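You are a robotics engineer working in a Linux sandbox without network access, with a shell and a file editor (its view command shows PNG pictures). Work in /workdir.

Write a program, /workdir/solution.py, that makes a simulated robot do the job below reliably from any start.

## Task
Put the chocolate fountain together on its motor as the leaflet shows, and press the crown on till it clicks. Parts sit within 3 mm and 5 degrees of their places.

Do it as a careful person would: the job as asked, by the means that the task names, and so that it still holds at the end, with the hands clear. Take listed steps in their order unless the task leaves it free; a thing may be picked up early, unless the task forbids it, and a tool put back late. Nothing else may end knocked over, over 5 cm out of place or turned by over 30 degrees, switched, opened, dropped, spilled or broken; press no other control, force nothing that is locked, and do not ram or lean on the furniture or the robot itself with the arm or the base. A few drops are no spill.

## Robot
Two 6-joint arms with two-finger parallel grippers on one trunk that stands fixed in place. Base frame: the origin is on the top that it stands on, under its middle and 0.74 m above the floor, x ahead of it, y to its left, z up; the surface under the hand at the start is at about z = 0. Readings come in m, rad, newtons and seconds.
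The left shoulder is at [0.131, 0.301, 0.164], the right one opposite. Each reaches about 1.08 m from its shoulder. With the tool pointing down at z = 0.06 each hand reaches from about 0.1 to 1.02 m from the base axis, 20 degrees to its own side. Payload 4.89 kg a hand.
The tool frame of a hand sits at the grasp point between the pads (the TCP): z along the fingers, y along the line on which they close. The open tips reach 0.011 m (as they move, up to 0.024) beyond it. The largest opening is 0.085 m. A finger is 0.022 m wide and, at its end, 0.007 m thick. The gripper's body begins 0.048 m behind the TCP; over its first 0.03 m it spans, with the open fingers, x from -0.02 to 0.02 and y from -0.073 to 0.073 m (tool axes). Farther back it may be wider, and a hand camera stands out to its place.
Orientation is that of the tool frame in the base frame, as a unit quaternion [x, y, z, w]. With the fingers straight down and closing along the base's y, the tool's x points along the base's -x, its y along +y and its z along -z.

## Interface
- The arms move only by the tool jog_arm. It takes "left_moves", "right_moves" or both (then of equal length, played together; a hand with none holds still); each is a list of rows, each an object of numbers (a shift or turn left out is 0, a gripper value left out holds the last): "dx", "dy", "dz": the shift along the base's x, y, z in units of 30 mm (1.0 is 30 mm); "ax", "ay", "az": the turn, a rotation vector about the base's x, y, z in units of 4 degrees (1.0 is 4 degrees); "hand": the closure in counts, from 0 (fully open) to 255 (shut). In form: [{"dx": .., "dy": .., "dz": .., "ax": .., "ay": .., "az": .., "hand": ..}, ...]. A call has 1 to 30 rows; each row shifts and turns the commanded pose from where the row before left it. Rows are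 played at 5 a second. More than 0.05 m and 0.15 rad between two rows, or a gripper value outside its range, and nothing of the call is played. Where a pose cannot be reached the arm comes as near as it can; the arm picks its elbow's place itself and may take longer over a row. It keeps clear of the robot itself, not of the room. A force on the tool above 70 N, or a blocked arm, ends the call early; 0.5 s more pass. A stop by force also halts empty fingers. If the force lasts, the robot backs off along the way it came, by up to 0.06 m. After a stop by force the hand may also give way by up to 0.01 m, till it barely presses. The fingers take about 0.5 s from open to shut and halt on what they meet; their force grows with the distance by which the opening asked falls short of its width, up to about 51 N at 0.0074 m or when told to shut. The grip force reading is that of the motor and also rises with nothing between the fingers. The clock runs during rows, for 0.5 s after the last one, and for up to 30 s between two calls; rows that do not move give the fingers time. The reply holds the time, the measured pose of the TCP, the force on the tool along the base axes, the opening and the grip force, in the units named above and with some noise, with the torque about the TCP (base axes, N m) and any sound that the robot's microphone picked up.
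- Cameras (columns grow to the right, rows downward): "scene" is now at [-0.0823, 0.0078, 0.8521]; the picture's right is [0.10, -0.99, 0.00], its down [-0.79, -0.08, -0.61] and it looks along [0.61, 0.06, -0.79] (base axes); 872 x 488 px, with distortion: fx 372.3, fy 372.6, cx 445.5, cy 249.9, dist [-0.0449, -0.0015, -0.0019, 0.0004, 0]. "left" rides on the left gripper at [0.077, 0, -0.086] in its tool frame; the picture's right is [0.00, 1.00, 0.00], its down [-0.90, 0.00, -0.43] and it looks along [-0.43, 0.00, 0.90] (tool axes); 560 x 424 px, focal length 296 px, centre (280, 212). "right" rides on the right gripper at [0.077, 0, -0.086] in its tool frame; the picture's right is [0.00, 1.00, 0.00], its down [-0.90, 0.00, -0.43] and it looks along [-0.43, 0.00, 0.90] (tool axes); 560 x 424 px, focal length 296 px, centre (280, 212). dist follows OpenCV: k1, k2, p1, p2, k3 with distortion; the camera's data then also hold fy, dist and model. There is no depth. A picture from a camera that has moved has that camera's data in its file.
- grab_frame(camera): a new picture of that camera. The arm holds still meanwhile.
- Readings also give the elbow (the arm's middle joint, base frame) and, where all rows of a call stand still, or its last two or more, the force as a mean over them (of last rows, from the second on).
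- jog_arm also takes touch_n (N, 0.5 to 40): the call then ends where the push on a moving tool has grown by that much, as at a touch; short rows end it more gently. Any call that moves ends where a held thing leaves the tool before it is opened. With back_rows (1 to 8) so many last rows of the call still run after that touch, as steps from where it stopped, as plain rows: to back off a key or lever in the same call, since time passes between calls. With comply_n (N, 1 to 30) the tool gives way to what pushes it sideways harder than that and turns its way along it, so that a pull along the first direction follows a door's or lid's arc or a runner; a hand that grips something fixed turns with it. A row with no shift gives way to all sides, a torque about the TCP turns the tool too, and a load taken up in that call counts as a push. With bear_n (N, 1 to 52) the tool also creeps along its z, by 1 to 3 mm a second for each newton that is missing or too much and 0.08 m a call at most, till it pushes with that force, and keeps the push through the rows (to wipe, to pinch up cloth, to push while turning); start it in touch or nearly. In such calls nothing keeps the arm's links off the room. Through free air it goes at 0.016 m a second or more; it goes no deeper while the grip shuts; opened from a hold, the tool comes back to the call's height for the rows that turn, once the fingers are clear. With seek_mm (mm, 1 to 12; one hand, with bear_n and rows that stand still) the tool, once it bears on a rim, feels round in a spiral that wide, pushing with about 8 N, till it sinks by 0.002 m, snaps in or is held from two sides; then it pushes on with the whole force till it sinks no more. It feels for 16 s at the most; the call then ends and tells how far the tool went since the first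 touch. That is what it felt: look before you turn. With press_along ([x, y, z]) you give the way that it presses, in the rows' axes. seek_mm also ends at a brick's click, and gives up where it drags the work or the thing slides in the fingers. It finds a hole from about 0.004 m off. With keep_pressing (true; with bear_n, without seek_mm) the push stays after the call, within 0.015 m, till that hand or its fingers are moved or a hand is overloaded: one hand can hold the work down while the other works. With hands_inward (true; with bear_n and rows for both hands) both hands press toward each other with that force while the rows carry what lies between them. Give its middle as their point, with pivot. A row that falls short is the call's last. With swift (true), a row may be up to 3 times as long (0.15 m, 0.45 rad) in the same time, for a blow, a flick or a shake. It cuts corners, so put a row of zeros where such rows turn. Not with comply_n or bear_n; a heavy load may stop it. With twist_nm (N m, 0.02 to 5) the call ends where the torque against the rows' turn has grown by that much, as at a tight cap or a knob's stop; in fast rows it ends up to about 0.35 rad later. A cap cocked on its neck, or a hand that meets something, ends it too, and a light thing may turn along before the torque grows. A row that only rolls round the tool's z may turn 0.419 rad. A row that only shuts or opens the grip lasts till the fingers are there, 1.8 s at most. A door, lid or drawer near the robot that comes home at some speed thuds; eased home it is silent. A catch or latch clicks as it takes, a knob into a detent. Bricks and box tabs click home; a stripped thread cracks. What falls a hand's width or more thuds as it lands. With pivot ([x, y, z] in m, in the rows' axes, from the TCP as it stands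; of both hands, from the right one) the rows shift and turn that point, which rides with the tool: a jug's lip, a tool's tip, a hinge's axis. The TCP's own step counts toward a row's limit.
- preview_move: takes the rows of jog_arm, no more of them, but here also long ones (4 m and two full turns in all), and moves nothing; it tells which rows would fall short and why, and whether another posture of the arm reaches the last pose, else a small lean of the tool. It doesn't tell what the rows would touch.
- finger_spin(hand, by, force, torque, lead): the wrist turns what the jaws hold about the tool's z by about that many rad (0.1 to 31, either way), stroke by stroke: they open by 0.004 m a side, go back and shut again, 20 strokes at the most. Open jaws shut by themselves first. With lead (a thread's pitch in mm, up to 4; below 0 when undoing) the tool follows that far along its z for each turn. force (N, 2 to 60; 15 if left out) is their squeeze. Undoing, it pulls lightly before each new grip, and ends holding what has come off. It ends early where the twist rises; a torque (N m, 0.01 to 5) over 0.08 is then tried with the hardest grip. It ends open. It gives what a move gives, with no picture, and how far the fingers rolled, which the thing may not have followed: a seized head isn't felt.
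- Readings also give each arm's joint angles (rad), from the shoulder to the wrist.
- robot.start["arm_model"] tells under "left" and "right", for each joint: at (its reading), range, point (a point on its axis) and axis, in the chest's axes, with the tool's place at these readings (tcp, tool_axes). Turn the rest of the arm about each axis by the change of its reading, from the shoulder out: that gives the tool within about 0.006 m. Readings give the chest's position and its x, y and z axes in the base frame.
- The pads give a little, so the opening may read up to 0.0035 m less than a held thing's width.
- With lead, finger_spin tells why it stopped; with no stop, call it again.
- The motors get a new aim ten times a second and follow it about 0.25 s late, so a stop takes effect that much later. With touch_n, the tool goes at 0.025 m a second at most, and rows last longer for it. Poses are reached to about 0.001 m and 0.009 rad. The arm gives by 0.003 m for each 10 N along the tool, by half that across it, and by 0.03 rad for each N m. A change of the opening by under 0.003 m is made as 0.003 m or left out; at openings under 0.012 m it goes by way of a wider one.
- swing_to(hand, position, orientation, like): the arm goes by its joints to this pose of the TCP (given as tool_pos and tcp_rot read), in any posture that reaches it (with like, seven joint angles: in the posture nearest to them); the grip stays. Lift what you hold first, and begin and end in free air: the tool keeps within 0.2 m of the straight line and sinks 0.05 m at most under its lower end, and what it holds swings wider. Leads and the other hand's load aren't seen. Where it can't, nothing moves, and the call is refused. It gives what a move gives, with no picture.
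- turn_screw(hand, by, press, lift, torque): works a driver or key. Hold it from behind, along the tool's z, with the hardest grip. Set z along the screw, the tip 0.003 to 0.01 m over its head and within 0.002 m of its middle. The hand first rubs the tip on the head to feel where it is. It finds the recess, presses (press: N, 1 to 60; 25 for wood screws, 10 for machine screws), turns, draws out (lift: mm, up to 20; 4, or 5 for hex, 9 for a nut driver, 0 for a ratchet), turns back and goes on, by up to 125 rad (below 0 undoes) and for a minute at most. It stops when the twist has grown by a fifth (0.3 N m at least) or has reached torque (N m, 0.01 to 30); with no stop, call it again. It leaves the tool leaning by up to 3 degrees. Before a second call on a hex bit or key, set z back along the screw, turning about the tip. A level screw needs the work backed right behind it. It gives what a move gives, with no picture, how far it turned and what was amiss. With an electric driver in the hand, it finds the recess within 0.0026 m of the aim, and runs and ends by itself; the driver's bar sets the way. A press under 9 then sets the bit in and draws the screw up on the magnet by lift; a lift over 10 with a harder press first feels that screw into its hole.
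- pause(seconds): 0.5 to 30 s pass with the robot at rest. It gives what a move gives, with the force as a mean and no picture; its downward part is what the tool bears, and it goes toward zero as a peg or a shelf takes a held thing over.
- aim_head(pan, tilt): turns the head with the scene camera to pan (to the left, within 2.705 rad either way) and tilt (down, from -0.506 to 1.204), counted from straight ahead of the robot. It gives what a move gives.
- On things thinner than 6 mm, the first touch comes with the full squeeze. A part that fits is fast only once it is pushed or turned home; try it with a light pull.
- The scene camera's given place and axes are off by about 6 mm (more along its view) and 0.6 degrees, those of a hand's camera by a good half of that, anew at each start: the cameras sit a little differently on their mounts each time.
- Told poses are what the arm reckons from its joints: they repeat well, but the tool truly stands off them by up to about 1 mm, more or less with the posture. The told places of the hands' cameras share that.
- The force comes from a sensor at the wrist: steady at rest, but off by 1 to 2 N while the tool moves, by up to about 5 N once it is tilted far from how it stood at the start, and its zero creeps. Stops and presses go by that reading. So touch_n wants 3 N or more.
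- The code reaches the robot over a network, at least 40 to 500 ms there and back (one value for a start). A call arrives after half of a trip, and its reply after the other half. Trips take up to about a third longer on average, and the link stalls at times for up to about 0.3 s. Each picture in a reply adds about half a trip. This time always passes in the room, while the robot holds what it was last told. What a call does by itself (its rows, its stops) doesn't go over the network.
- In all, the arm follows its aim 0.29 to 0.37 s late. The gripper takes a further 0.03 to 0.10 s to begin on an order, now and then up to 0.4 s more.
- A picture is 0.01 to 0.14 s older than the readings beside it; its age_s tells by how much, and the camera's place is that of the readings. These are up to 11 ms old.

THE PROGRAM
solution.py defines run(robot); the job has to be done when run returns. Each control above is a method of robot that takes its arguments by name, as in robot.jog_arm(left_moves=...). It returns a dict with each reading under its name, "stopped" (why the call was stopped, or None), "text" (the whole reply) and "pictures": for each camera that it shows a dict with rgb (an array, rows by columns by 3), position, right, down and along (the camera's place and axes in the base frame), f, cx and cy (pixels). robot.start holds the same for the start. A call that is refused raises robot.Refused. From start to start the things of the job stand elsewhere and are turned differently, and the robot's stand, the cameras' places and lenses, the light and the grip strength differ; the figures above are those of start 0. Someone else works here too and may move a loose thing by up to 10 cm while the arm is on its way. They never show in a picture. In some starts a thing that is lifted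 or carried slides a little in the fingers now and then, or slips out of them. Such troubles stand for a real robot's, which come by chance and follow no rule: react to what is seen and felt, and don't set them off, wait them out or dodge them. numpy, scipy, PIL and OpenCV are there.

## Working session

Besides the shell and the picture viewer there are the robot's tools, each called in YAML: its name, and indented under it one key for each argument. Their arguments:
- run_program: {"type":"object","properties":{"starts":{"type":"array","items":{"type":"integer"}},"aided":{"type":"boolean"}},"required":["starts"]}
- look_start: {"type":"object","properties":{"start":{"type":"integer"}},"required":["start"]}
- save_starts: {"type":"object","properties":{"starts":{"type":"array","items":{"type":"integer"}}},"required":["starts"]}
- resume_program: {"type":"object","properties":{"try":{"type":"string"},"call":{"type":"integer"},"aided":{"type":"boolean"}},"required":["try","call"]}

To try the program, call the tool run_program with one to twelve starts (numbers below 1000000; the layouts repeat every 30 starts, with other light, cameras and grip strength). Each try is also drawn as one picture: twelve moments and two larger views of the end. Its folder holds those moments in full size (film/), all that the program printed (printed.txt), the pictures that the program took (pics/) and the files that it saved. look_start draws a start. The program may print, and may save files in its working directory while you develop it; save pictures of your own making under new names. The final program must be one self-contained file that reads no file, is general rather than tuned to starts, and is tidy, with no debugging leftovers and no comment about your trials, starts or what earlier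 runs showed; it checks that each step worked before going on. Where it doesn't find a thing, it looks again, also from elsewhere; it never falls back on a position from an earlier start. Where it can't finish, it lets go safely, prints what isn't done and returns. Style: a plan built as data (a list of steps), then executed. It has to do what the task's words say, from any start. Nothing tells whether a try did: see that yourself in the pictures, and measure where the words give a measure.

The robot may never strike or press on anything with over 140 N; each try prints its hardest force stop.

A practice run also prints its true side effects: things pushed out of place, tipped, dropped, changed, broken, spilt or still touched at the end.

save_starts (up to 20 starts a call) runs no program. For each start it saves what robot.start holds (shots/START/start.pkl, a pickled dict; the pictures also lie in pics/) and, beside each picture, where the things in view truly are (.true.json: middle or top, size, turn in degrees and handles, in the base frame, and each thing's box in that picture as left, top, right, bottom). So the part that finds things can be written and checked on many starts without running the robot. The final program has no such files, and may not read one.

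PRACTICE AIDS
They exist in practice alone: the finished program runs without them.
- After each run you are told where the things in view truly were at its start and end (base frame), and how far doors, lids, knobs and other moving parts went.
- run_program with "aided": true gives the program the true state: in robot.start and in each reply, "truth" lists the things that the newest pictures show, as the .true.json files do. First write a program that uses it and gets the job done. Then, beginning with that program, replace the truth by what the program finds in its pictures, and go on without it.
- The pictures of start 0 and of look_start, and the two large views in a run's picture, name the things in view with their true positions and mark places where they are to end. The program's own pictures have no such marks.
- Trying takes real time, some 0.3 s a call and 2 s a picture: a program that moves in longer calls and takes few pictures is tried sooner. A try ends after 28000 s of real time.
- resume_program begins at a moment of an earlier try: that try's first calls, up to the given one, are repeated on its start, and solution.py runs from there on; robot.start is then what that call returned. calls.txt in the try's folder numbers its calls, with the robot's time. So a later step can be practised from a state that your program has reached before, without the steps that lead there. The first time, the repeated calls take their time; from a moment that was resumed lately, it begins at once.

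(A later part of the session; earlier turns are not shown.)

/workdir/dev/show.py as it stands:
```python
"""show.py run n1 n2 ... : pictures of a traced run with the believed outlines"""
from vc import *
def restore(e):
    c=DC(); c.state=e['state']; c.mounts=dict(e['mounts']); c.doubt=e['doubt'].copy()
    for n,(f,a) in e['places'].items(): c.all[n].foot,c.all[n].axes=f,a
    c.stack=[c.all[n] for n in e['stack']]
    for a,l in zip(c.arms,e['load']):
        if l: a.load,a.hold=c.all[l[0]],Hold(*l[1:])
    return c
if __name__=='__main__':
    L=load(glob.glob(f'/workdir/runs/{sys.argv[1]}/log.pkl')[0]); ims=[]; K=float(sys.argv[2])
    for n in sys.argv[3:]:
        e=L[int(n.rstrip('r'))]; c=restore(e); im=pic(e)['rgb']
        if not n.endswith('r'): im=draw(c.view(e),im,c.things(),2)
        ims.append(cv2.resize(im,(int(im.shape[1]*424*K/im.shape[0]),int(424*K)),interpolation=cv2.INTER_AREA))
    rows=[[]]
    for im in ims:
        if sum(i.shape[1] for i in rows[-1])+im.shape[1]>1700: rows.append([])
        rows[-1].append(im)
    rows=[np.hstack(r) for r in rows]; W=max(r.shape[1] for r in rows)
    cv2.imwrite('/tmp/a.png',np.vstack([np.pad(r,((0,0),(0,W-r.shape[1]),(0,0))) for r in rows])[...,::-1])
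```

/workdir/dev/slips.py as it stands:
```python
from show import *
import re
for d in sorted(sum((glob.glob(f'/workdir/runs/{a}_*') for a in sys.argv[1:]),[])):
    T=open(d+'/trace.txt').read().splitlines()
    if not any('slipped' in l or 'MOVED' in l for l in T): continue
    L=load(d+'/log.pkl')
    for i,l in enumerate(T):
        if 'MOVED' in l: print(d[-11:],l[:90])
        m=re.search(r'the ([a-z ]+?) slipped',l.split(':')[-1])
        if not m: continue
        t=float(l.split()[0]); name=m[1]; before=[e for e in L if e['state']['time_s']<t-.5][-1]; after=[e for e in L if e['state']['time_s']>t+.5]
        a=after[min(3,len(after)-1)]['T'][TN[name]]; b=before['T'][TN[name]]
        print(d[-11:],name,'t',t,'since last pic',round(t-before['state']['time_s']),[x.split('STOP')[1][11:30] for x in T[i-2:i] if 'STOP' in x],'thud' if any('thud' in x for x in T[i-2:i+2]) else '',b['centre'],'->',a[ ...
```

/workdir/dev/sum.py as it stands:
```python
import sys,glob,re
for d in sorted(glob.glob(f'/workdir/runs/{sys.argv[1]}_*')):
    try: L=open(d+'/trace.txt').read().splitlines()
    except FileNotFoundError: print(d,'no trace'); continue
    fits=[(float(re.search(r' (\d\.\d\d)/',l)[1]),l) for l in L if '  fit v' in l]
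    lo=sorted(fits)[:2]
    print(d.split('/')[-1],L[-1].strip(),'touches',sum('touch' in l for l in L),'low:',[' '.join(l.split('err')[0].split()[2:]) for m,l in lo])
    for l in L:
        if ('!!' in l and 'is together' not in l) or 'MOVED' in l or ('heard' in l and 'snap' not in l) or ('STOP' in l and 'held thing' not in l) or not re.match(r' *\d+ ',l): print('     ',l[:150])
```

```bash
cd /workdir; python dev/sum.py 017; cd dev; python slips.py 017 | grep -v MOVED; cat /tmp/k1
```

```text
017_start68 314 END cpu 71 50 pictures touches 7 low: ['v35 tower+ 0.23/311', 'v21 basin+ 0.27/563']
        157 !! Trouble in the step 'put the tower on the basin': the motor is not where it was
        227 !! Trouble in the step 'put the auger on the tower': the motor is not where it was
        258 !! Trouble in the step 'put the auger on the tower': the motor is not where it was
        290 !! Trouble in the step 'put the auger on the tower': the motor is not where it was
        314 !! Trouble in the step 'put the basin on the motor': the basin cannot be got at
        314 !! Trouble in the step 'put the basin on the motor': the basin cannot be got at
        314 !! Trouble in the step 'put the basin on the motor': the basin cannot be got at
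        314 !! Trouble in the step 'put the basin on the motor': the basin cannot be got at
        314 !! Trouble in the step 'put the basin on the motor': the basin cannot be got at
        314 !! Trouble in the step 'put the basin on the motor': the basin cannot be got at
        314 !! Trouble in the step 'put the basin on the motor': the basin cannot be got at
        314 !! Trouble in the step 'put the basin on the motor': the basin cannot be got at
        314 !! Trouble in the step 'put the basin on the motor': the basin cannot be got at
        314 !! Trouble in the step 'put the basin on the motor': the basin cannot be got at
        314 !! Not done: put the basin on the motor; put the tower on the basin; put the auger on the tower; put the large tier on the tower; put the medium
017_start79 496 END cpu 89 73 pictures touches 8 low: ['v49 tower+ 0.40/226', 'v25 tower+ 0.41/299']
017_start81 387 END cpu 77 73 pictures touches 8 low: ['v0 auger 0.47/366', 'v29 auger 0.48/410']
017_start88 1044 END cpu 114 126 pictures touches 20 low: ['v100 small tier 0.16/360', 'v0 auger 0.43/247']
        464 !! The auger does not go down to its seat as it is held; it is set aside and taken anew.
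        650 !! Trouble in the step 'put the medium tier on the tower': the medium tier slipped out of the fingers
        763   heard thud
        763 !! Trouble in the step 'put the small tier on the tower': the small tier slipped out of the fingers
        817 !! Trouble in the step 'put the small tier on the tower': the small tier slipped out of the fingers
        868 !! Trouble in the step 'put the small tier on the tower': the small tier is not where it was
017_start89 519 END cpu 84 80 pictures touches 8 low: ['v54 small tier 0.32/395', 'v53 small tier 0.35/318']
        343 !! Trouble in the step 'put the small tier on the tower': the small tier is not where it was
017_start91 433 END cpu 84 74 pictures touches 9 low: ['v33 auger 0.39/50', 'v28 auger 0.49/355']
017_start92 455 END cpu 82 80 pictures touches 8 low: ['v9 basin 0.11/1098', 'v0 auger 0.49/351']
         68   MOVED fountain basin [0.472, -0.215, 0.028] [0.455, -0.284, 0.028] 0
         68 !! Trouble in the step 'put the basin on the motor': the basin is not where it was
017_start93 540 END cpu 89 81 pictures touches 8 low: ['v64 crown 0.18/433', 'v0 auger 0.47/191']
        428   MOVED fountain crown [0.475, 0.372, 0.022] [0.444, 0.328, 0.022] 0
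        428 !! Trouble in the step 'put the crown on the tower': the crown is not where it was
017_start94 489 END cpu 81 73 pictures touches 8 low: ['v26 auger 0.40/262', 'v0 auger 0.42/320']
017_start95 451 END cpu 80 73 pictures touches 8 low: ['v49 tower+ 0.48/225', 'v0 auger 0.51/328']
017_start88 medium tier t 650.0 since last pic 8 [' row 1 (left hand):']  [0.636, 0.287, 0.026] -> [0.636, 0.287, 0.026] tilt 0
017_start88 small tier t 763.0 since last pic 8 [' row 6 (left hand):'] thud [0.425, 0.162, 0.026] -> [0.456, 0.124, 0.026] tilt 0
017_start88 small tier t 817.0 since last pic 5 [' row 3 (left hand):']  [0.456, 0.124, 0.026] -> [0.456, 0.127, 0.026] tilt 0
206 ok 268s cpu 10 1 ['the left arm has no free way']
226 ok 471s cpu 22 1 ['the left arm has no free way']
235 FAIL 429s cpu 28 9 ['the crown cannot be got at']
failed 1 of 40 {'basin': '0.081 0.000', 'tower': '0.094 0.008', 'auger': '0.125 0.002', 'large tier': '0.143 0.002', 'medium tier': '0.143 0.006', 'small tier': '0.157 0.004', 'crown': '0.132 0.005'}
```

```bash
cd /workdir; sed -n 17,75p runs/017_start68/trace.txt | cut -c1-140 | grep -v "cannot be got\|== put the basin on the motor cpu 7"
```

```text
   25   fit v0 auger 0.52/376 err [-0.8  1.5  0. ] tilt 0.0/0 0.52
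   25   fit v0 tower+ 0.70/8714 err [0.4 0.1 0.2] tilt 0.1/0 
   25   fit v0 leaflet 0.82/801 err [-1.   1.6  0.5] tilt 0.1/0 0.82 0.51 0.48 0.46
   25   fit v0 basin+ 0.71/9529 err [ 0.6  1.2 -0.1] tilt 0.1/0 
   25 == put the basin on the motor cpu 55
   65   fit v7 motor 0.72/835 err [ 1.1  0.5 -0.4] tilt 0.0/0 
   65   grasp right basin [-10.   -0.1 -15. ] axis [ -0.    0.1 100. ]
   67   fit v8 basin 0.79/966 err [ 0.8  0.5 -0.1] tilt 0.1/0 
   70   fit v9 basin 0.79/1116 err [ 0.8  0.3 -0.2] tilt 0.1/0 
   72   fit v10 basin 0.76/1029 err [ 0.6  0.3 -0.1] tilt 0.1/0 
   82   fit v12 leaflet 0.80/365 err [0.5 2.  2. ] tilt 0.2/0 
   82   fit v11 basin 0.80/1003 err [ 0.7 -0.1 -0.2] tilt 0.3/0 0.80 0.80
   82   fit v11 motor 0.60/167 err [ 1.6  0.2 -0.3] tilt 0.0/0 
   89   fit v13 basin 0.80/1004 err [ 1.   0.7 -0.1] tilt 0.2/0 0.80 0.80
   98   touch [ 0.1 -0.2  2.6] [ 0.5  0.2 -1.6]
   99   fit v14 basin 0.81/1010 err [ 0.6 -0.1 -0.5] tilt 1.6/2 0.81 0.81
  108   touch [ 0.3 -0.2  3.1] [ 0.8 -0.2 -1.8]
  109   fit v15 basin 0.81/1008 err [ 1.   0.  -0.4] tilt 1.0/1 0.81 0.81
  120   touch [0.4 0.6 3.8] [ 1.3  0.2 -1.9]
  121   fit v16 basin 0.81/1010 err [0.8 0.8 0.2] tilt 0.2/0 0.81 0.81
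  129   touch [1.2 0.1 9.7] [ 0.2 -0.8 -2.1]
  130   fit v17 basin 0.81/1012 err [0.7 0.4 0.1] tilt 0.2/0 0.81 0.81
  135   touch [0.3 1.2 9.4] [ 0.6 -0.4 -1.5]
  136   fit v18 basin 0.81/1011 err [ 1.1  0.3 -0.4] tilt 0.4/0 0.81 0.81
  144   touch [-1.2  0.1  0.5] [ 0.6 -0.1 -1.4]
  147   fit v19 basin+ 0.79/1205 err [ 0.8  0.5 -0.4] tilt 0.0/0 
  147   fit v19 basin 0.81/970 err [ 0.8  0.5 -0.4] tilt 0.0/0 
  147 == put the tower on the basin cpu 62
  157   fit v21 basin+ 0.27/563 err [ 0.8  0.5 -0.4] tilt 0.0/0 
  157 !! Trouble in the step 'put the tower on the basin': the motor is not where it was
  157 == find all things cpu 62
  180   fit v22 basin+ 0.77/2524 err [ 0.5  0.6 -0.2] tilt 0.0/0 
  180 == put the basin on the motor cpu 63
  180 == put the tower on the basin cpu 63
  186   fit v26 basin+ 0.37/566 err [ 0.9  0.7 -0.1] tilt 0.0/0 
  186   grasp left tower [-30.    0.1 -25.1] axis [ -0.1  -0.1 100. ]
  188   fit v27 tower 0.63/382 err [1.6 0.3 0.1] tilt 0.1/0 
  192   fit v28 tower 0.60/464 err [ 1.6  0.2 -0.1] tilt 0.1/0 
  194   fit v29 tower 0.63/556 err [ 1.7  0.3 -0.1] tilt 0.1/0 
  204   fit v31 leaflet 0.80/365 err [0.2 1.4 2.2] tilt 0.2/0 
  204   fit v30 tower 0.64/490 err [ 1.6 -0.2 -0.8] tilt 0.3/1 0.64 0.64
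  204   fit v30 basin+ 0.57/802 err [ 0.5  0.4 -0.1] tilt 0.0/0 
  208   fit v32 tower 0.60/492 err [ 1.2  0.1 -0. ] tilt 0.2/0 0.60 0.45
  208   fit v32 basin+ 0.45/517 err [ 0.5  0.4 -0. ] tilt 0.0/0 
  218   touch [ 0.4  0.1 -0.1] [-1.3  0.2  1.5]
  221   fit v33 tower+ 0.54/1329 err [ 2.   0.6 -0.1] tilt 0.0/0 
  221   fit v33 tower 0.54/361 err [ 2.1  0.5 -0.1] tilt 0.0/0 
  221 == put the auger on the tower cpu 67
  227   fit v35 tower+ 0.23/311 err [ 2.1  0.5 -0.1] tilt 0.0/0 
  227 !! Trouble in the step 'put the auger on the tower': the motor is not where it was
  227 == find all things cpu 67
  250   fit v36 tower+ 0.75/3286 err [ 1.   0.7 -0.1] tilt 0.0/0 
  250 == put the basin on the motor cpu 68
  250 == put the tower on the basin cpu 68
  250 == put the auger on the tower cpu 68
  258   fit v40 tower+ 0.30/320 err [ 1.   0.7 -0.1] tilt 0.0/0 
  258 !! Trouble in the step 'put the auger on the tower': the motor is not where it was
  258 == find all things cpu 68
  282   fit v41 tower+ 0.75/3295 err [1.  0.8 0. ] tilt 0.0/0 
```

```bash
cd /workdir; awk '/put the auger/{f=1} /put the large/{f=0} f' runs/017_start88/trace.txt | cut -c1-130 | head -70; grep -n -A6 "== put the small" runs/017_start89/trace.txt | cut -c1-130 | head -24
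```

```text
  162 == put the auger on the tower cpu 59
  166   fit v25 tower+ 0.58/280 err [ 1.1 -0.9  0.2] tilt 0.1/0 
  166   grasp left auger [-44.1  -0.1 -30. ] axis [  0.2   0.1 100. ]
  170   fit v26 auger 0.52/260 err [ 0.9 -0.1 -0.1] tilt 0.1/0 
  173   fit v27 auger 0.54/318 err [ 0.7 -0.1 -0.1] tilt 0.1/0 
  176   fit v28 auger 0.54/384 err [ 0.7 -0.2 -0.1] tilt 0.1/0 
  188   fit v30 leaflet 0.79/358 err [1.  1.4 2.9] tilt 0.2/0 
  188   fit v29 auger 0.51/390 err [-0.5 -0.5  3.3] tilt 0.3/0 0.52 0.51
  188   fit v29 tower+ 0.56/647 err [ 1.1 -1.   0.3] tilt 0.1/0 
  196   fit v31 auger 0.55/398 err [-0.6  0.2  2.9] tilt 0.5/1 0.56 0.55
  196   fit v31 tower+ 0.60/256 err [ 1.  -1.   0.3] tilt 0.1/0 
  217   touch [2.1 0.5 2.7] [ 0.9 -0.1  0.7]
  222   fit v32 auger 0.56/399 err [ 0.4 -0.3  2.7] tilt 0.1/0 0.56 0.56
  222   fit v32 tower+ 0.57/247 err [ 0.9 -0.9  0.2] tilt 0.1/0 
  241   touch [-0.1  0.5  2.7] [0.8 0.1 0.9]
  246   fit v33 auger 0.56/399 err [0.2 0.1 3.3] tilt 0.1/0 0.57 0.56
  246   fit v33 tower+ 0.58/249 err [ 1.2 -0.8  0.2] tilt 0.1/0 
  267   touch [-0.1  0.4  3. ] [ 0.6 -0.1  1.3]
  272   fit v34 auger 0.57/392 err [-0.3  0.   2.7] tilt 0.2/0 0.57 0.52
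  272   fit v34 tower+ 0.57/250 err [ 1.2 -0.8  0.2] tilt 0.2/0 
  290   touch [0.7 0.2 3.1] [ 0.6 -0.1  1. ]
  295   fit v35 auger 0.56/391 err [ 0.  -0.2  3.3] tilt 0.6/1 0.56 0.55
  295   fit v35 tower+ 0.58/245 err [ 1.5 -0.   0.2] tilt 0.2/0 
  311   touch [-0.3  1.   2.9] [ 0.3 -0.4  1.1]
  316   fit v36 auger 0.55/396 err [0.1 0.2 3. ] tilt 0.3/0 0.55 0.51
  316   fit v36 tower+ 0.59/236 err [ 1.6 -1.   0.2] tilt 0.2/0 
  335   touch [-1.4  0.   3. ] [ 0.2 -0.2  1.5]
  340   fit v37 auger 0.57/397 err [-0.1 -0.4  2.9] tilt 0.3/1 0.57 0.51
  340   fit v37 tower+ 0.59/237 err [ 1.7 -0.9  0.1] tilt 0.2/0 
  360   touch [-0.3 -0.7  3.3] [ 0.4 -0.1  0.9]
  365   fit v38 auger 0.57/401 err [ 0.  -0.8  3.2] tilt 0.6/0 0.57 0.52
  365   fit v38 tower+ 0.58/237 err [ 1.7 -0.9  0.1] tilt 0.2/0 
  386   touch [0.8 1.4 2.9] [ 0.5 -0.1  0.8]
  391   fit v39 auger 0.56/400 err [ 0.4 -0.4  3. ] tilt 0.2/0 0.56 0.52
  391   fit v39 tower+ 0.57/224 err [ 1.  -0.4  0.1] tilt 0.2/0 
  412   touch [-1.2  1.3  3.1] [ 0.9 -0.2  1.3]
  416   fit v40 auger 0.55/402 err [0.3 0.  3.4] tilt 0.1/0 0.57 0.55
  416   fit v40 tower+ 0.59/235 err [0.9 0.  0.1] tilt 0.2/0 
  435   touch [-0.9 -1.   3. ] [ 0.6 -0.4  1. ]
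  440   fit v41 auger 0.56/398 err [-0.   0.2  3.2] tilt 0.1/0 0.56 0.56
  440   fit v41 tower+ 0.57/231 err [ 1.9 -0.2  0.1] tilt 0.2/0 
  457   touch [ 1.8 -1.2  3.1] [ 0.8 -0.1  0.9]
  464 !! The auger does not go down to its seat as it is held; it is set aside and taken anew.
  464   set_down left [ 611.8 -271.3   12. ] axis [  0.   0. 100.]
  470   fit v43 auger 0.52/400 err [0.6 0.2 3.5] tilt 0.5/0 0.52 0.51
  477   touch [  11.1 -369.2  -63.4] [ 0.3 -0.4  0.8]
  481 == find all things cpu 68
  511   fit v44 auger 0.48/673 err [ 0.4 -1.7 -0. ] tilt 0.0/0 0.48
  511 == put the auger on the tower cpu 70
  518   fit v48 tower+ 0.55/291 err [ 1.  -0.1  0.1] tilt 0.2/0 
  518   grasp left auger [-44.9   0.  -30. ] axis [  0.  -0. 100.]
  523   fit v49 auger 0.48/256 err [ 1.2 -1.3 -0. ] tilt 0.0/0 
  527   fit v50 auger 0.49/315 err [ 1.5 -1.5 -0.1] tilt 0.0/0 
  530   fit v51 auger 0.49/389 err [ 1.9 -1.7 -0.2] tilt 0.1/0 
  541   fit v53 leaflet 0.79/358 err [1.  1.4 3.1] tilt 0.2/0 
  541   fit v52 auger 0.54/399 err [ 1.4 -0.3 -0.1] tilt 0.7/0 0.54 0.53
  541   fit v52 tower+ 0.57/669 err [1.1 0.3 0.1] tilt 0.3/0 
  548   fit v54 auger 0.52/401 err [1.  0.1 0.1] tilt 0.5/1 0.52 0.51
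  548   fit v54 tower+ 0.60/254 err [1.  0.3 0.1] tilt 0.3/0 
  568   touch [0.2 0.1 0.3] [ 0.8 -0.5  1.3]
  572   fit v55 tower+ 0.65/1211 err [ 1.3 -1.2  0.4] tilt 0.3/0 
  572   fit v55 auger 0.57/44 err [-0.3 -0.8  0.2] tilt 0.0/0 
91:  332 == put the small tier on the tower cpu 70
92-  336   fit v52 tower+ 0.64/688 err [0.4 2.3 0. ] tilt 0.1/0 
93-  336   grasp left small tier [70.  -0.1 60. ] axis [ -0.1  -0.  100. ]
94-  340   fit v53 small tier 0.35/318 err [-0.5  3.2  0.8] tilt 0.1/11 
95-  343   fit v54 small tier 0.32/395 err [-0.5  3.2  0.8] tilt 0.1/11 
96-  343 !! Trouble in the step 'put the small tier on the tower': the small tier is not where it was
97-  351 == find all things cpu 71
--
99:  373 == put the small tier on the tower cpu 75
100-  383   fit v59 tower+ 0.65/686 err [0.5 2.4 0.1] tilt 0.1/0 
101-  383   grasp left small tier [ 55.1 -10.2  54.4] axis [-17.6  -0.1  98.4]
102-  386   fit v60 small tier 0.75/318 err [0.2 2.8 1.2] tilt 10.3/11 
103-  390   fit v61 small tier 0.74/393 err [0.2 2.6 1.1] tilt 10.4/11 
104-  393   fit v62 small tier 0.73/433 err [0.2 2.7 1.1] tilt 10.5/11 
105-  404   fit v64 leaflet 0.81/305 err [0.2 1.4 2.7] tilt 0.2/0 
```

```bash
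cd /workdir && ls && wc -l src/*.py dev/*.py && cat src/1_shapes.py src/2_arms.py
```

```text
dev
pics
runs
shots
solution.py
src
start0
tab.py
   252 src/1_shapes.py
   341 src/2_arms.py
   176 src/3_sight.py
   224 src/4_cell.py
   142 src/5_handling.py
   364 src/6_job.py
    37 dev/base.py
     3 dev/build.py
    18 dev/feas.py
    32 dev/fit0.py
    16 dev/fit1.py
    21 dev/g.py
    36 dev/g2.py
   138 dev/job_aided.py
    62 dev/kin.py
   101 dev/ksim.py
    15 dev/lay.py
     6 dev/ld.py
    17 dev/lf.py
    12 dev/prof.py
    21 dev/show.py
    13 dev/slips.py
    13 dev/stats.py
     9 dev/sum.py
    14 dev/t1.py
    43 dev/t10.py
    21 dev/t11.py
    33 dev/t12.py
    18 dev/t13.py
    21 dev/t14.py
    19 dev/t15.py
    11 dev/t16.py
     8 dev/t17.py
    32 dev/t18.py
    16 dev/t19.py
    24 dev/t2.py
    14 dev/t3.py
    12 dev/t4.py
    37 dev/t5.py
    30 dev/t6.py
    11 dev/t7.py
    20 dev/t8.py
    17 dev/t9.py
    61 dev/trace.py
    22 dev/v10.py
    24 dev/vc.py
  2577 total
"""Put a chocolate fountain together on its motor and press the crown on.

The parts are solids of revolution. They are found and followed by fitting their outlines to the
edges in the pictures, and every move is checked against a model of the arms and the things around.
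Lengths are in metres and angles in radians unless a name or a comment says otherwise.
"""
from contextlib import suppress
from copy import copy
from dataclasses import dataclass

import cv2
import numpy as np
from scipy.spatial.transform import Rotation

MM = 0.001
DEG = np.pi / 180
SIDES = ("left", "right")
UP = np.array([0.0, 0.0, 1.0])
BOARD = 0.008


class Trouble(Exception):
    """Something did not work as planned."""


# ---------------------------------------------------------------------------------------------
# The things

OUTLINES = {  # (radius, height) in mm: outward along the foot, up the outside, down the inside
    "motor": [(0, 0), (68, 0), (60, 53), (57, 56), (57, 60), (53, 64), (49, 64), (45.5, 60), (45.5, 56),
              (4, 56), (4, 67), (0, 68)],
    "basin": [(4.8, 0), (44.5, 0), (44.5, 8), (84, 37), (84, 40), (81, 40), (42, 14), (26.5, 14),
              (26.5, 36), (24, 36), (22, 34), (22, 14), (4.8, 14)],
    "tower": [(11, 0), (21.5, 0), (21.5, 54), (19, 54), (19, 84), (16.5, 84), (16.5, 113), (14, 113),
              (14, 148.5), (13, 150), (11, 150)],
    "auger": [(0, 0), (6.4, 0), (6.4, 5), (4.6, 6), (4.6, 150), (6.4, 151), (6.4, 170), (0, 170)],
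    "large tier": [(59, 0), (62, 0), (47, 12), (24, 21), (24, 36), (19.5, 36), (19.5, 18)],
    "medium tier": [(48, 0), (51, 0), (39, 12), (21.5, 21), (21.5, 36), (17, 36), (17, 18)],
    "small tier": [(38, 0), (41, 0), (31.5, 12), (19, 21), (19, 36), (14.5, 36), (14.5, 18)],
    "crown": [(16.5, 0), (18.5, 0), (19, 16), (24, 28), (21, 28), (15, 16), (11, 16), (11, 12), (14.5, 12),
              (14.5, 2)],
    "stand": [(0, 0), (36, 0), (36, 36), (12.3, 36), (10.7, 34), (10.7, 4), (0, 4)],
}


def unit(v):
    return v / (np.linalg.norm(v, axis=-1, keepdims=True) + 1e-12)


def dot(a, b):
    return np.sum(a * b, axis=-1)


def turn(vector):
    """The rotation matrices of an array of rotation vectors."""
    vector = np.asarray(vector, float)
    return Rotation.from_rotvec(vector.reshape(-1, 3)).as_matrix().reshape(vector.shape + (3,))


def turn_between(a, b):
    """The shortest rotation that takes the direction a to the direction b."""
    normal = np.cross(a, b)
    return turn(unit(normal) * np.arctan2(np.linalg.norm(normal), a @ b))


def around(radius, height, angle):
    return np.stack(np.broadcast_arrays(radius * np.cos(angle), radius * np.sin(angle), height), -1)


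def polygon_gap(points, corners):
    """Distance of points in a plane from a convex, counter-clockwise polygon; below 0 inside it."""
    sides = np.roll(corners, -1, 0) - corners
    x, y = (points[..., i, None] - corners[:, i] for i in (0, 1))
    along = np.clip((x * sides[:, 0] + y * sides[:, 1]) / dot(sides, sides), 0, 1)
    gap = np.sqrt(((x - along * sides[:, 0]) ** 2 + (y - along * sides[:, 1]) ** 2).min(-1))
    return np.where((sides[:, 0] * y - sides[:, 1] * x > 0).all(-1), -gap, gap)


def behind_balls(points, eye, centres, radii, skip=0.0):
    """Which points are hidden from the eye by one of the balls that lie farther off than skip."""
    rays = unit(points - eye)
    along = rays @ (centres - eye).T
    aside = dot(centres - eye, centres - eye) - along ** 2
    return ((aside < radii ** 2) & (along > 0) & (along < dot(points - eye, rays)[:, None] - skip)).any(1)


def behind_block(points, eye, normals, offsets):
    """Which points are hidden from the eye by the convex block where normals . x <= offsets."""
    outside, rate = points @ normals.T - offsets, unit(eye - points) @ normals.T + 1e-9
    reach = -outside / rate
    enter, leave = np.where(rate < 0, reach, 0).max(1), np.where(rate > 0, reach, 9).min(1)
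    return leave > enter.clip(MM)


class Thing:
    """Something with a known shape and a believed place: the middle of its foot, and its axes."""

    blur = 0.8  # how many pixels its edges may be off while it is searched for
    spins = [0]  # the turns about its axis, in degrees, at which a guess for it is tried

    def __init__(self, name):
        self.name, self.foot, self.axes = name, None, np.eye(3)
        self.first_foot = self.last_place = None

    @property
    def axis(self):
        return self.axes[:, 2]

    def point(self, height):
        return self.foot + height * self.axis

    def local(self, points):
        return (points - self.foot) @ self.axes

    def at(self, foot, axes):
        """The same thing, imagined at another place."""
        twin = copy(self)
        twin.foot, twin.axes = foot, axes
        return twin

    def edges(self, eye, spacing):
        """Points on the edges that the eye would see, and their tangents."""
        points, tangents = self.local_edges(self.local(eye), spacing)
        points = self.foot + points @ self.axes.T
        seen = ~self.hides(points, eye)
        return points[seen], tangents[seen] @ self.axes.T


class Part(Thing):
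    """A solid of revolution."""

    def __init__(self, name):
        super().__init__(name)
        self.outline = np.array(OUTLINES[name]) * MM
        self.height = self.outline[:, 1].max()
        self.radius = self.outline[:, 0].max()
        self.sides = np.roll(self.outline, -1, 0) - self.outline
        self.normals = unit(self.sides[:, ::-1] * [1, -1])
        radii, heights = (self.outline + np.linspace(0.05, 0.95, 10)[:, None, None] * self.sides).T
        self.balance = np.average(heights, weights=radii ** 2 * self.sides[:, 1:])  # the centre of mass's height
        section = np.vstack([self.outline, self.outline * [-1, 1]])
        self.hull = section[cv2.convexHull(np.float32(section / MM), returnPoints=False)[:, 0]]

    def gap(self, points):
        local = self.local(points)
        return polygon_gap(np.stack([np.hypot(local[..., 0], local[..., 1]), local[..., 2]], -1), self.hull)

    def skin(self, foot, axes):
        """Points all over the outside, were the part at this place."""
        rings = []
        for a, b in zip(self.hull, np.roll(self.hull, -1, 0)):
            for radius, height in np.linspace(a, b, int(np.linalg.norm(b - a) / 0.03) + 1, endpoint=False):
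                if radius >= 0:
                    rings.append(around(radius, height, np.linspace(0, 2 * np.pi, int(radius / 0.004) + 4)))
        return foot + np.vstack(rings) @ axes.T

    def span(self):
        """The heights of the part's lowest and highest points."""
        heights = self.foot[2] + self.hull @ (np.hypot(*self.axis[:2]), self.axis[2])
        return heights.min(), heights.max()

    def local_edges(self, eye, spacing):
        counts = np.ceil(2 * np.pi * self.outline[:, 0] / spacing).astype(int)
        angles = 2 * np.pi * np.concatenate([np.arange(count) / max(count, 1) for count in counts])
        points = [around(*np.repeat(self.outline, counts, 0).T, angles)]
        tangents = [around(1, 0, angles + np.pi / 2)]
        for (radius, height), side, (outward, upward) in zip(self.outline, self.sides, self.normals):
            count = int(np.linalg.norm(side) / spacing)
            if count and radius and outward > 0.1:
                cosine = (radius - upward * (eye[2] - height) / outward) / (np.hypot(*eye[:2]) + 1e-9)
                if abs(cosine) < 1:
                    share = (np.arange(count) + 0.5) / count
                    for angle in np.arctan2(eye[1], eye[0]) + np.arccos(cosine) * np.array([1, -1]):
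                        points.append(around(radius + share * side[0], height + share * side[1], angle))
                        tangents.append(np.tile(around(*unit(side), angle), (count, 1)))
        return np.vstack(points), np.vstack(tangents)

    def hides(self, points, eye):
        """Which points the part hides from the eye: each ray is cut with each cone of the outline."""
        start, ray = self.local(points)[:, None], (unit(eye - points) @ self.axes)[:, None]
        outward, upward = self.normals.T
        level = dot(self.normals, self.outline) - upward * start[..., 2]
        a = outward ** 2 * dot(ray[..., :2], ray[..., :2]) - (upward * ray[..., 2]) ** 2 + 1e-15
        b = outward ** 2 * dot(start[..., :2], ray[..., :2]) + level * upward * ray[..., 2]
        c = outward ** 2 * dot(start[..., :2], start[..., :2]) - level ** 2
        reach = (np.array([1, -1])[:, None, None] * np.sqrt((b * b - a * c).clip(0)) - b) / a
        x, y, z = (start[..., i] + reach * ray[..., i] for i in range(3))
        radial, axial = np.hypot(x, y) - self.outline[:, 0], z - self.outline[:, 1]
        share = (radial * self.sides[:, 0] + axial * self.sides[:, 1]) / dot(self.sides, self.sides)
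        on_cone = (np.abs(radial * outward + axial * upward) < 1e-6) & (share >= 0) & (share <= 1)
        return (on_cone & (reach > 0.7 * MM)).any((0, 2))


class Auger(Part):
    """A shaft with a round flight wound about it."""

    spins = range(0, 360, 30)

    def __init__(self, name):
        super().__init__(name)
        self.radius = 9 * MM
        self.hull = np.array([(9, 0), (9, 170), (-9, 170), (-9, 0)]) * MM

    @staticmethod
    def flight(spacing):
        turns = np.arange(0, 8, spacing / 0.048)
        return (around(7 * MM, (10 + 16.2 * turns) * MM, 2 * np.pi * turns),
                unit(around(7, 16.2 / (2 * np.pi), 2 * np.pi * (turns + 0.25))))

    def local_edges(self, eye, spacing):
        points, tangents = super().local_edges(eye, spacing)
        middle, along = self.flight(spacing)
        aside = 2.3 * MM * unit(np.cross(along, eye - middle))
        return np.vstack([points, middle + aside, middle - aside]), np.vstack([tangents, along, along])

    def hides(self, points, eye):
        flight = behind_balls(self.local(points), self.local(eye), self.flight(2 * MM)[0], 2.1 * MM, 2.5 * MM)
        return flight | super().hides(points, eye)


class Leaflet(Thing):
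    """The standing leaflet, a leaning sheet whose printed face looks along its x."""

    height, radius, blur, spins = 0.265, 0.24, 2.0, range(-3, 4)
    PRISMS = [(np.array([(0.0965, 0), (-0.058, 0.265), (0.094, 0)]), 0.21),  # the sheet: section, half length
              (np.array([(0.094, 0), (-0.045, 0.24), (-0.09, 0)]), 0.128)]  # the props behind it

    def gap(self, points):
        local, gaps = self.local(points), []
        for section, half in self.PRISMS:
            across, beyond = polygon_gap(local[..., ::2], section), np.abs(local[..., 1]) - half
            gaps.append(np.where((across > 0) & (beyond > 0), np.hypot(across, beyond), np.maximum(across, beyond)))
        return np.min(gaps, 0)

    def local_edges(self, eye, spacing):
        half = np.array([0, 0.21, 0])
        front, top, back = np.array([(0.0965, 0, 0.0013), (-0.059, 0, 0.266), (-0.0965, 0, 0.0013)])
        lines = [(middle - half, middle + half) for middle in (front, top, back)]
        lines += [(front + end, far + end) for far in (top, back) for end in (half, -half)]
        points = [np.linspace(a, b, int(np.linalg.norm(b - a) / spacing) + 2)[1:-1] for a, b in lines]
        return np.vstack(points), np.repeat([unit(b - a) for a, b in lines], [len(p) for p in points], 0)

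    def hides(self, points, eye):
        hidden = np.zeros(len(points), bool)
        for section, half in self.PRISMS:
            normals = unit((np.roll(section, -1, 0) - section)[:, ::-1] * [1, -1])
            hidden |= behind_block(self.local(points), self.local(eye),
                                   np.vstack([np.insert(normals, 1, 0, 1), [(0, 1, 0), (0, -1, 0)]]),
                                   np.append(dot(normals, section), [half, half]))
        return hidden


# ---------------------------------------------------------------------------------------------
# The arms. A pose is (x, y, z, heading, lean, pitch): with the last three at 0 the fingers point
# down and the hand's camera looks ahead; a pitch above 0 brings the camera over the fingers.

DOWN = np.diag([-1.0, 1.0, -1.0])
OPEN = 0.0853
PAD = 0.008  # how far behind the finger tips a part is gripped
CAMERA = np.array([0.077, 0.0, -0.086])
HEADINGS = np.arange(-180, 180, 10) * DEG
SHOULDER = np.array([0.06, -0.42, 0.164])  # of the right arm; the left one is its mirror image
INNER_BALLS, LINK_BALLS, OUTER_BALLS = slice(32), slice(3, 48), slice(46, None)
HAND_BALLS, FINGER_BALLS = slice(48, None), slice(48, 56)


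def pose_axes(pose):
    return turn(pose[..., 3, None] * UP) @ turn(pose[..., [4, 5, 5]] * [1, 1, 0]) @ DOWN


def make_pose(position, axes):
    spin = (axes @ DOWN).reshape(-1, 3, 3)
    heading = np.arctan2(spin[:, 1, 0] - spin[:, 0, 1], spin[:, 0, 0] + spin[:, 1, 1])
    swing = Rotation.from_matrix(turn(-heading[:, None] * UP) @ spin).as_rotvec()[:, :2]
    angles = np.column_stack([heading, swing]).reshape(axes.shape[:-1])
    return np.concatenate(np.broadcast_arrays(position, angles), -1)


def pitched(headings, pitch):
    """Tool axes for each of the headings."""
    return turn(np.asarray(headings)[..., None] * UP) @ turn([0, pitch, 0]) @ DOWN


def shifted(pose, shift):
    return np.concatenate([pose[..., :3] + shift, pose[..., 3:]], -1)


def backed_off(pose, distance):
    return shifted(pose, -distance * pose_axes(pose)[..., 2])


def finger_tip(width):
    """How far the finger tips reach beyond the TCP at this opening."""
    return np.sqrt(0.0571 ** 2 - (width / 2 - 0.0049) ** 2) - 0.0325


def hand_balls(width):
    """Balls (x, y, z, radius) that cover the gripper and its camera, in the tool frame."""
    y, tip = width / 2, finger_tip(width)
    half = np.array([(0.006, y + 0.004, tip - 0.005, 0.006), (-0.006, y + 0.004, tip - 0.005, 0.006),
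                     (0, y + 0.006, tip - 0.022, 0.013), (0, y + 0.012, tip - 0.042, 0.016),
                     (0, y / 2 + 0.03, -0.055, 0.022), (0, 0.022, -0.075, 0.028)])
    body = [(0, 0, -0.11, 0.04), (0.082, 0, -0.097, 0.021), (0.058, 0, -0.115, 0.018), (-0.04, 0, -0.1, 0.023)]
< truncated lines 360-374 >
...end), 0.425 + 0.392 * np.cos(bend))
    elbow = 0.425 * (ahead * np.sin(lift)[..., None] + UP * np.cos(lift)[..., None])
    joints = np.stack([pan, lift, bend, lift + bend + np.pi / 2 - np.arctan2(dot(link, ahead), link[..., 2]),
                       np.arccos(np.clip(dot(z, inward), -1, 1)),
                       np.arctan2(-dot(x, np.cross(z, link)), -dot(x, link))], -1)
    links = [(0 * ahead - 0.14 * UP, 0 * ahead - 0.04 * UP, 0.08, 3), (0 * ahead, 0.148 * inward, 0.064, 5),
             (0.138 * inward, elbow + 0.138 * inward, 0.057, 12),
             (elbow + 0.15 * inward, elbow + 0.02 * inward, 0.064, 4), (elbow, wrist, 0.048, 11),
             (wrist - 0.01 * inward, wrist + 0.15 * inward, 0.048, 5),
             (hand - 0.1 * link, hand + 0.015 * link, 0.048, 4), (hand - 0.02 * z, hand + 0.1 * z, 0.044, 4)]
    centres = np.concatenate([np.linspace(a, b, count, axis=-2) for a, b, _, count in links], -2)
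    return joints, (centres + SHOULDER) * mirror, np.repeat([l[2] for l in links], [l[3] for l in links])


def ball_gap(centres, radii, other_centres, other_radii):
    squares = (dot(centres, centres)[..., None] + dot(other_centres, other_centres)[..., None, :]
               - 2 * centres @ np.swapaxes(other_centres, -1, -2))
    return (np.sqrt(squares.clip(0)) - radii[:, None] - other_radii).min((-1, -2))


def path_between(start, end, step, angle=0.12):
    """Closely spaced poses along a straight piece, with both its ends."""
    count = max(np.linalg.norm((end - start)[:3]) / step, np.linalg.norm((end - start)[3:]) / angle, 1)
    return np.linspace(start, end, int(np.ceil(count - 1e-6)) + 1)


def way_lengths(way):
    """How far each corner lies along a way, with turns counted as short shifts."""
    return np.append(0, np.cumsum(np.linalg.norm(np.diff(way, axis=0) * [1, 1, 1, 0.1, 0.1, 0.1], axis=1)))


@dataclass
class Hold:
    """How a part lies in a hand: its foot and axes in the tool frame, and the opening that it takes."""
    foot: np.ndarray
    axes: np.ndarray
    width: float

    def poses(self, foot, axes):
        """The poses, from all round the part's axis, that go with this place of the part."""
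        tool = axes @ turn(HEADINGS[:, None] * UP) @ self.axes.T
        return make_pose(foot - tool @ self.foot, tool)

    def nearest(self, foot, axis, pose):
        """The pose that goes with this foot and axis of the part and is turned least from the given one."""
        tool = pose_axes(pose)
        tool = turn_between(tool @ self.axes[:, 2], axis) @ tool
        return make_pose(foot - tool @ self.foot, tool)


class Arm:
    """One arm: its readings, what it holds, and moves that keep clear of everything known."""

    def __init__(self, cell, side):
        self.cell, self.side, self.outward = cell, side, 1 if side == "left" else -1
        self.load = self.hold = None
        self.snags = []  # poses that did not work out in the present step

    def reading(self, name):
        return np.array(self.cell.state[f"{self.side}_{name}"])

    @property
    def other(self):
        return self.cell.arms[1 - SIDES.index(self.side)]

    @property
    def position(self):
        return self.reading("tool_pos")

    @property
    def axes(self):
        return Rotation.from_quat(self.reading("tcp_rot")).as_matrix()

    @property
    def pose(self):
        return make_pose(self.position, self.axes)

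    @property
    def width(self):
        return float(self.reading("gripper_width"))

    def attach(self, part, width):
        """From now on the part rides with the hand, placed as it is believed to be now."""
        self.load, self.hold = part, Hold((part.foot - self.position) @ self.axes, self.axes.T @ part.axes, width)

    def carry_load(self):
        if self.load:
            self.load.foot, self.load.axes = self.position + self.axes @ self.hold.foot, self.axes @ self.hold.axes

    def balls(self, poses, width=None, cargo=None):
        """Joint angles, and the balls of the links, the hand and its cargo of points, at these poses."""
        axes = pose_axes(poses)
        joints, centres, radii = arm_model(self.side, poses[..., :3], axes)
        hand = hand_balls(self.width if width is None else width)
        if cargo is not None:
            hand = np.vstack([hand, np.column_stack([cargo, np.full(len(cargo), 0.004)])])
        hand_centres = poses[..., None, :3] + hand[:, :3] @ np.swapaxes(axes, -1, -2)
        return joints, np.concatenate([centres, hand_centres], -2), np.concatenate([radii, hand[:, 3]])

    def cargo(self):
        return self.load.skin(self.hold.foot, self.hold.axes) if self.load else None

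    def shoulder_room(self, pan):
        """The room that the leaflet leaves the shoulder's flat cap on its way to these angles."""
        if self.cell.leaflet.foot is None:
            return 0.02 - np.abs(pan - self.reading("joint angles")[0])
        pans = np.linspace(-1.6, 1.6, 129)
        rim = around(0.052, 0.19, np.arange(8) * np.pi / 4)[:, [0, 2, 1]] @ np.swapaxes(turn(pans[:, None] * UP), 1, 2)
        gaps = self.cell.leaflet.gap((SHOULDER + rim) * [1, -self.outward, 1]).min(-1) - 0.03
        now = np.abs(pans - self.reading("joint angles")[0]).argmin()
        worst = np.concatenate([np.minimum.accumulate(gaps[now::-1])[:0:-1], np.minimum.accumulate(gaps[now:])])
        return np.interp(pan, pans, np.where(worst < gaps[now], worst, gaps))

    def room(self, poses, width=None, cargo=None, touching=(), alone=False):
        """The room to spare at each pose, below 0 if too tight or out of reach; fingers may be touching things."""
        joints, centres, radii = self.balls(poses, width, cargo)
        pan, _, bend, _, flex, roll = np.moveaxis(joints, -1, 0)
        heights = centres[..., 2] - radii
        floor = np.clip(min([thing.span()[0] for thing in touching], default=BOARD), 0, BOARD)
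        spare = [0.1 * (bend - 0.3), 0.1 * (2.7 - bend), 0.1 * (1.25 - np.abs(flex - np.pi / 2)),
                 0.2 * (2.95 - np.abs(roll)), 0.2 * (1.6 - np.abs(pan)), self.shoulder_room(pan),
                 heights[..., LINK_BALLS].min(-1) - 0.025, 4 * (heights[..., HAND_BALLS].min(-1) - floor),
                 np.hypot(centres[..., 0] + 0.05, centres[..., 1]).min(-1) - 0.17,
                 ball_gap(centres[..., OUTER_BALLS, :], radii[OUTER_BALLS],
                          centres[..., INNER_BALLS, :], radii[INNER_BALLS]) - 0.02]
        for thing in self.cell.things():
            if thing is not self.load:
                near = np.linalg.norm(centres - thing.foot, axis=-1) < np.hypot(thing.radius, thing.height) + 0.12
                gaps = np.full(near.shape, 0.2)
                gaps[near] = thing.gap(centres[near])
                gaps -= radii
                spare.append(4 * np.delete(gaps, FINGER_BALLS, -1).min(-1) if thing in touching else gaps.min(-1) - 0.008)
        if not alone:
            spare.append(ball_gap(centres, radii, *self.other.balls(self.other.pose, cargo=self.other.cargo())[1:]) - 0.04)
        return np.min(spare, 0)

    def route(self, goal):
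        """Corner poses of a short and roomy way to the goal, or None; the ways are bred by trial.

        A load is kept low while it is far out on the table, where a fall could take it over the edge.
        """
        start, cargo = self.pose, self.cargo()
        ends = [goal + [0, 0, 0, 2 * np.pi * turns, 0, 0] for turns in (0, -1, 1)]
        goal = min(ends, key=lambda end: np.abs(np.diff(self.balls(np.linspace(start, end, 40))[0][:, 5])).sum())
        ends = np.array([start, goal])
        at_ends = self.room(ends, cargo=cargo)
        if at_ends[1] < -0.008:
            return None

        def judge(way):
            lengths = way_lengths(way)
            marks = np.linspace(0, lengths[-1], int(lengths[-1] / 0.018) + 2)
            path = np.column_stack([np.interp(marks, lengths, values) for values in way.T])
            possible = (at_ends - 0.002 + 0.1 * np.linalg.norm(path[:, None, :3] - ends[:, :3], axis=-1)).min(1)
            room, jump = self.room(path, cargo=cargo), np.abs(np.diff(self.balls(path)[0], axis=0)).max() > 0.6
            lack = (possible.clip(None, 0.014) - room).clip(0)
            free = not jump and np.all(room >= possible.clip(None, -0.003))
            outward = np.linalg.norm(path[:, :2] - self.cell.homes().mean(0)[:2], axis=1)
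            risk = 100 * np.mean((path[:, 2] - ends[:, 2].min()).clip(0) * outward) if self.load else 0
            cost = lengths[-1] * (1 + risk) + 60 * lack.max() + 90 * lack.mean() + 4 * jump + 3 * (not free)
            return cost, lack.max(), free, way

        ways = [np.array([start, shifted(start, UP * max(height - start[2], 0)),
                          shifted(goal, UP * max(height - goal[2], 0)), goal])
                for height in min(start[2], goal[2]) + np.arange(0, 0.4, 0.04)]
        for middle in np.linspace(start, goal, 8)[1:-1]:
            ways.append(np.array([start, *(shifted(middle, UP * (end[2] - middle[2])) for end in ends), goal]))
        random, judged = np.random.default_rng(0), [judge(ends)]
        for generation in range(40):
            _, lack, free, way = judged[0]
            if free and lack < 0.0002 * generation + 1e-6 and generation != 1 and (generation > 6 or not self.load):
                break
            judged = sorted(judged + [judge(way) for way in ways], key=lambda verdict: verdict[0])[:5]
            parents = [verdict[3] for verdict in judged if len(verdict[3]) == 4] + [np.linspace(start, goal, 4)]
            ways = [parents[number % len(parents)].copy() for number in range(30)]
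            spreads = [0.1, 0.1, 0.08, 0.4] + [0.25 * (not free)] * 2
            for way in ways:
                way[1:3] += random.normal(size=(2, 6)) * spreads * random.choice([0.15, 0.5, 1.2], (2, 1))
        return judged[0][3] if judged[0][2] else None

    def jog(self, rows, **options):
        """Play rows; tells whether they ended early. A hard stop or a lost load is trouble."""
        stopped = self.cell.note(self.cell.robot.jog_arm(**{f"{self.side}_moves": rows}, **options))["stopped"]
        if self.dropped():
            raise Trouble(f"the {self.load.name} slipped out of the fingers")
        if stopped and "as was asked" not in stopped and "held thing" not in stopped:
            raise Trouble(f"the {self.side} arm was stopped: {stopped}")
        return stopped

    def dropped(self):
        return self.load is not None and self.width < self.hold.width - 0.006

    def follow(self, corners, step, **options):
        """Go along straight pieces, with a still row at each corner; tells why it stopped early, if it did."""
        path = np.vstack([path_between(start, end, step) for start, end in zip(corners, corners[1:])])
        axes = pose_axes(path)
        shifts = np.diff(path[:, :3], axis=0) / 0.03
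        turns = Rotation.from_matrix(axes[1:] @ np.swapaxes(axes[:-1], 1, 2)).as_rotvec() / (4 * DEG)
        rows = [dict(zip(("dx", "dy", "dz", "ax", "ay", "az"), row)) for row in np.hstack([shifts, turns]).tolist()]
        for first in range(0, len(rows), 30):
            if stopped := self.jog(rows[first:first + 30], **options):
                return stopped
        return ""

    def slide(self, goal, step=0.015, **options):
        """Go straight to a pose near by; tells whether a touch ended the move."""
        for _ in range(3):
            start, goal = self.pose, goal.copy()
            goal[3] += 2 * np.pi * np.round((start[3] - goal[3]) / (2 * np.pi))
            stopped = self.follow([start, goal], step, **options)
            if "held thing" not in stopped:
                return bool(stopped)
        raise Trouble(f"the {self.side} arm was stopped: {stopped}")

    def try_travel(self, goal):
        """Go to a pose by a free way; tells whether there was one."""
        for _ in range(3):
            way = self.route(goal)
            if way is None:
                break
            self.follow(way, 0.03 if self.load else 0.045)
            if np.linalg.norm(self.position - goal[:3]) < 0.01:
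                return True
        return False

    def travel(self, goal, *onward):
        """Go to a pose, with the other arm clear of it and of the poses that will follow."""
        self.other.make_way([goal, *onward])
        if not self.try_travel(goal):
            self.snags.append(goal)
            raise Trouble(f"the {self.side} arm has no free way")

    def open_to(self, width):
        self.jog([{"hand": float(np.clip((OPEN - width) / 0.0003353, 0, 255))}, {}])

    def let_go(self):
        """Open the fingers and back away from what they held."""
        self.load = None
        self.open_to(self.hold.width + 0.02)
        self.retreat(-0.07 * self.axes[:, 2])

    def retreat(self, shift):
        """Go as much of a straight way as the room allows."""
        path = path_between(self.pose, shifted(self.pose, shift), 0.01)
        close = [part for part in self.cell.parts.values() if part.foot is not None and part.gap(self.position) < 0.03]
        room = self.room(path, touching=close)
        self.slide(path[np.sum(np.minimum.accumulate(room) > min(room[0], 0) - 0.008) - 1], 0.01)

    def look_at(self, target, distance, heading, pitch=0):
        """A picture of a point from about this distance and direction, or None if the arm can't get there."""
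        axes = np.concatenate([pitched(HEADINGS, angle * DEG) for angle in (0, -20, 25, 50, 80)])
        poses = make_pose(target - axes @ (CAMERA + distance * np.array([-0.237, 0, 0.972])), axes)
        room = self.room(poses, alone=True)
        merit = 40 * room.clip(None, 0.012) + 0.2 * np.cos(poses[:, 3] - heading) - 0.15 * np.abs(poses[:, 5] - pitch)
        for best in np.argsort(-merit)[:4]:
            if room[best] > 0:
                self.other.make_way([poses[best]])
                if self.try_travel(poses[best]):
                    return self.cell.view(self.side)
        return None

    def make_way(self, poses):
        """Stand well clear of these poses of the other arm and out of the head camera's sight."""
        _, centres, radii = self.other.balls(np.array([self.other.pose, *poses]))
        centres, radii = centres[:, ::2].reshape(-1, 3), np.tile(radii[::2], len(centres))
        spots = np.array([self.pose] + [(x, self.outward * y, z, 0, 0, 0) for x in (0.25, 0.4, 0.55, 0.7, 0.85)
                                        for y in (0.2, 0.28, 0.4, 0.55, 0.68) for z in (0.33, 0.45, 0.6, 0.75)])
        apart = ball_gap(*self.balls(spots)[1:], centres, radii)
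        merit = (8 * self.room(spots).clip(None, 0.02) + 4 * apart.clip(None, 0.06) + apart.clip(None, 0.16)
                 + 0.1 * np.abs(spots[:, 1]) - 0.02 * np.linalg.norm(spots[:, :3] - self.position, axis=1))
        merit[0] += 0.02
        for best in np.argsort(-merit)[:4]:
            if best == 0 or self.try_travel(spots[best]):
                break
```

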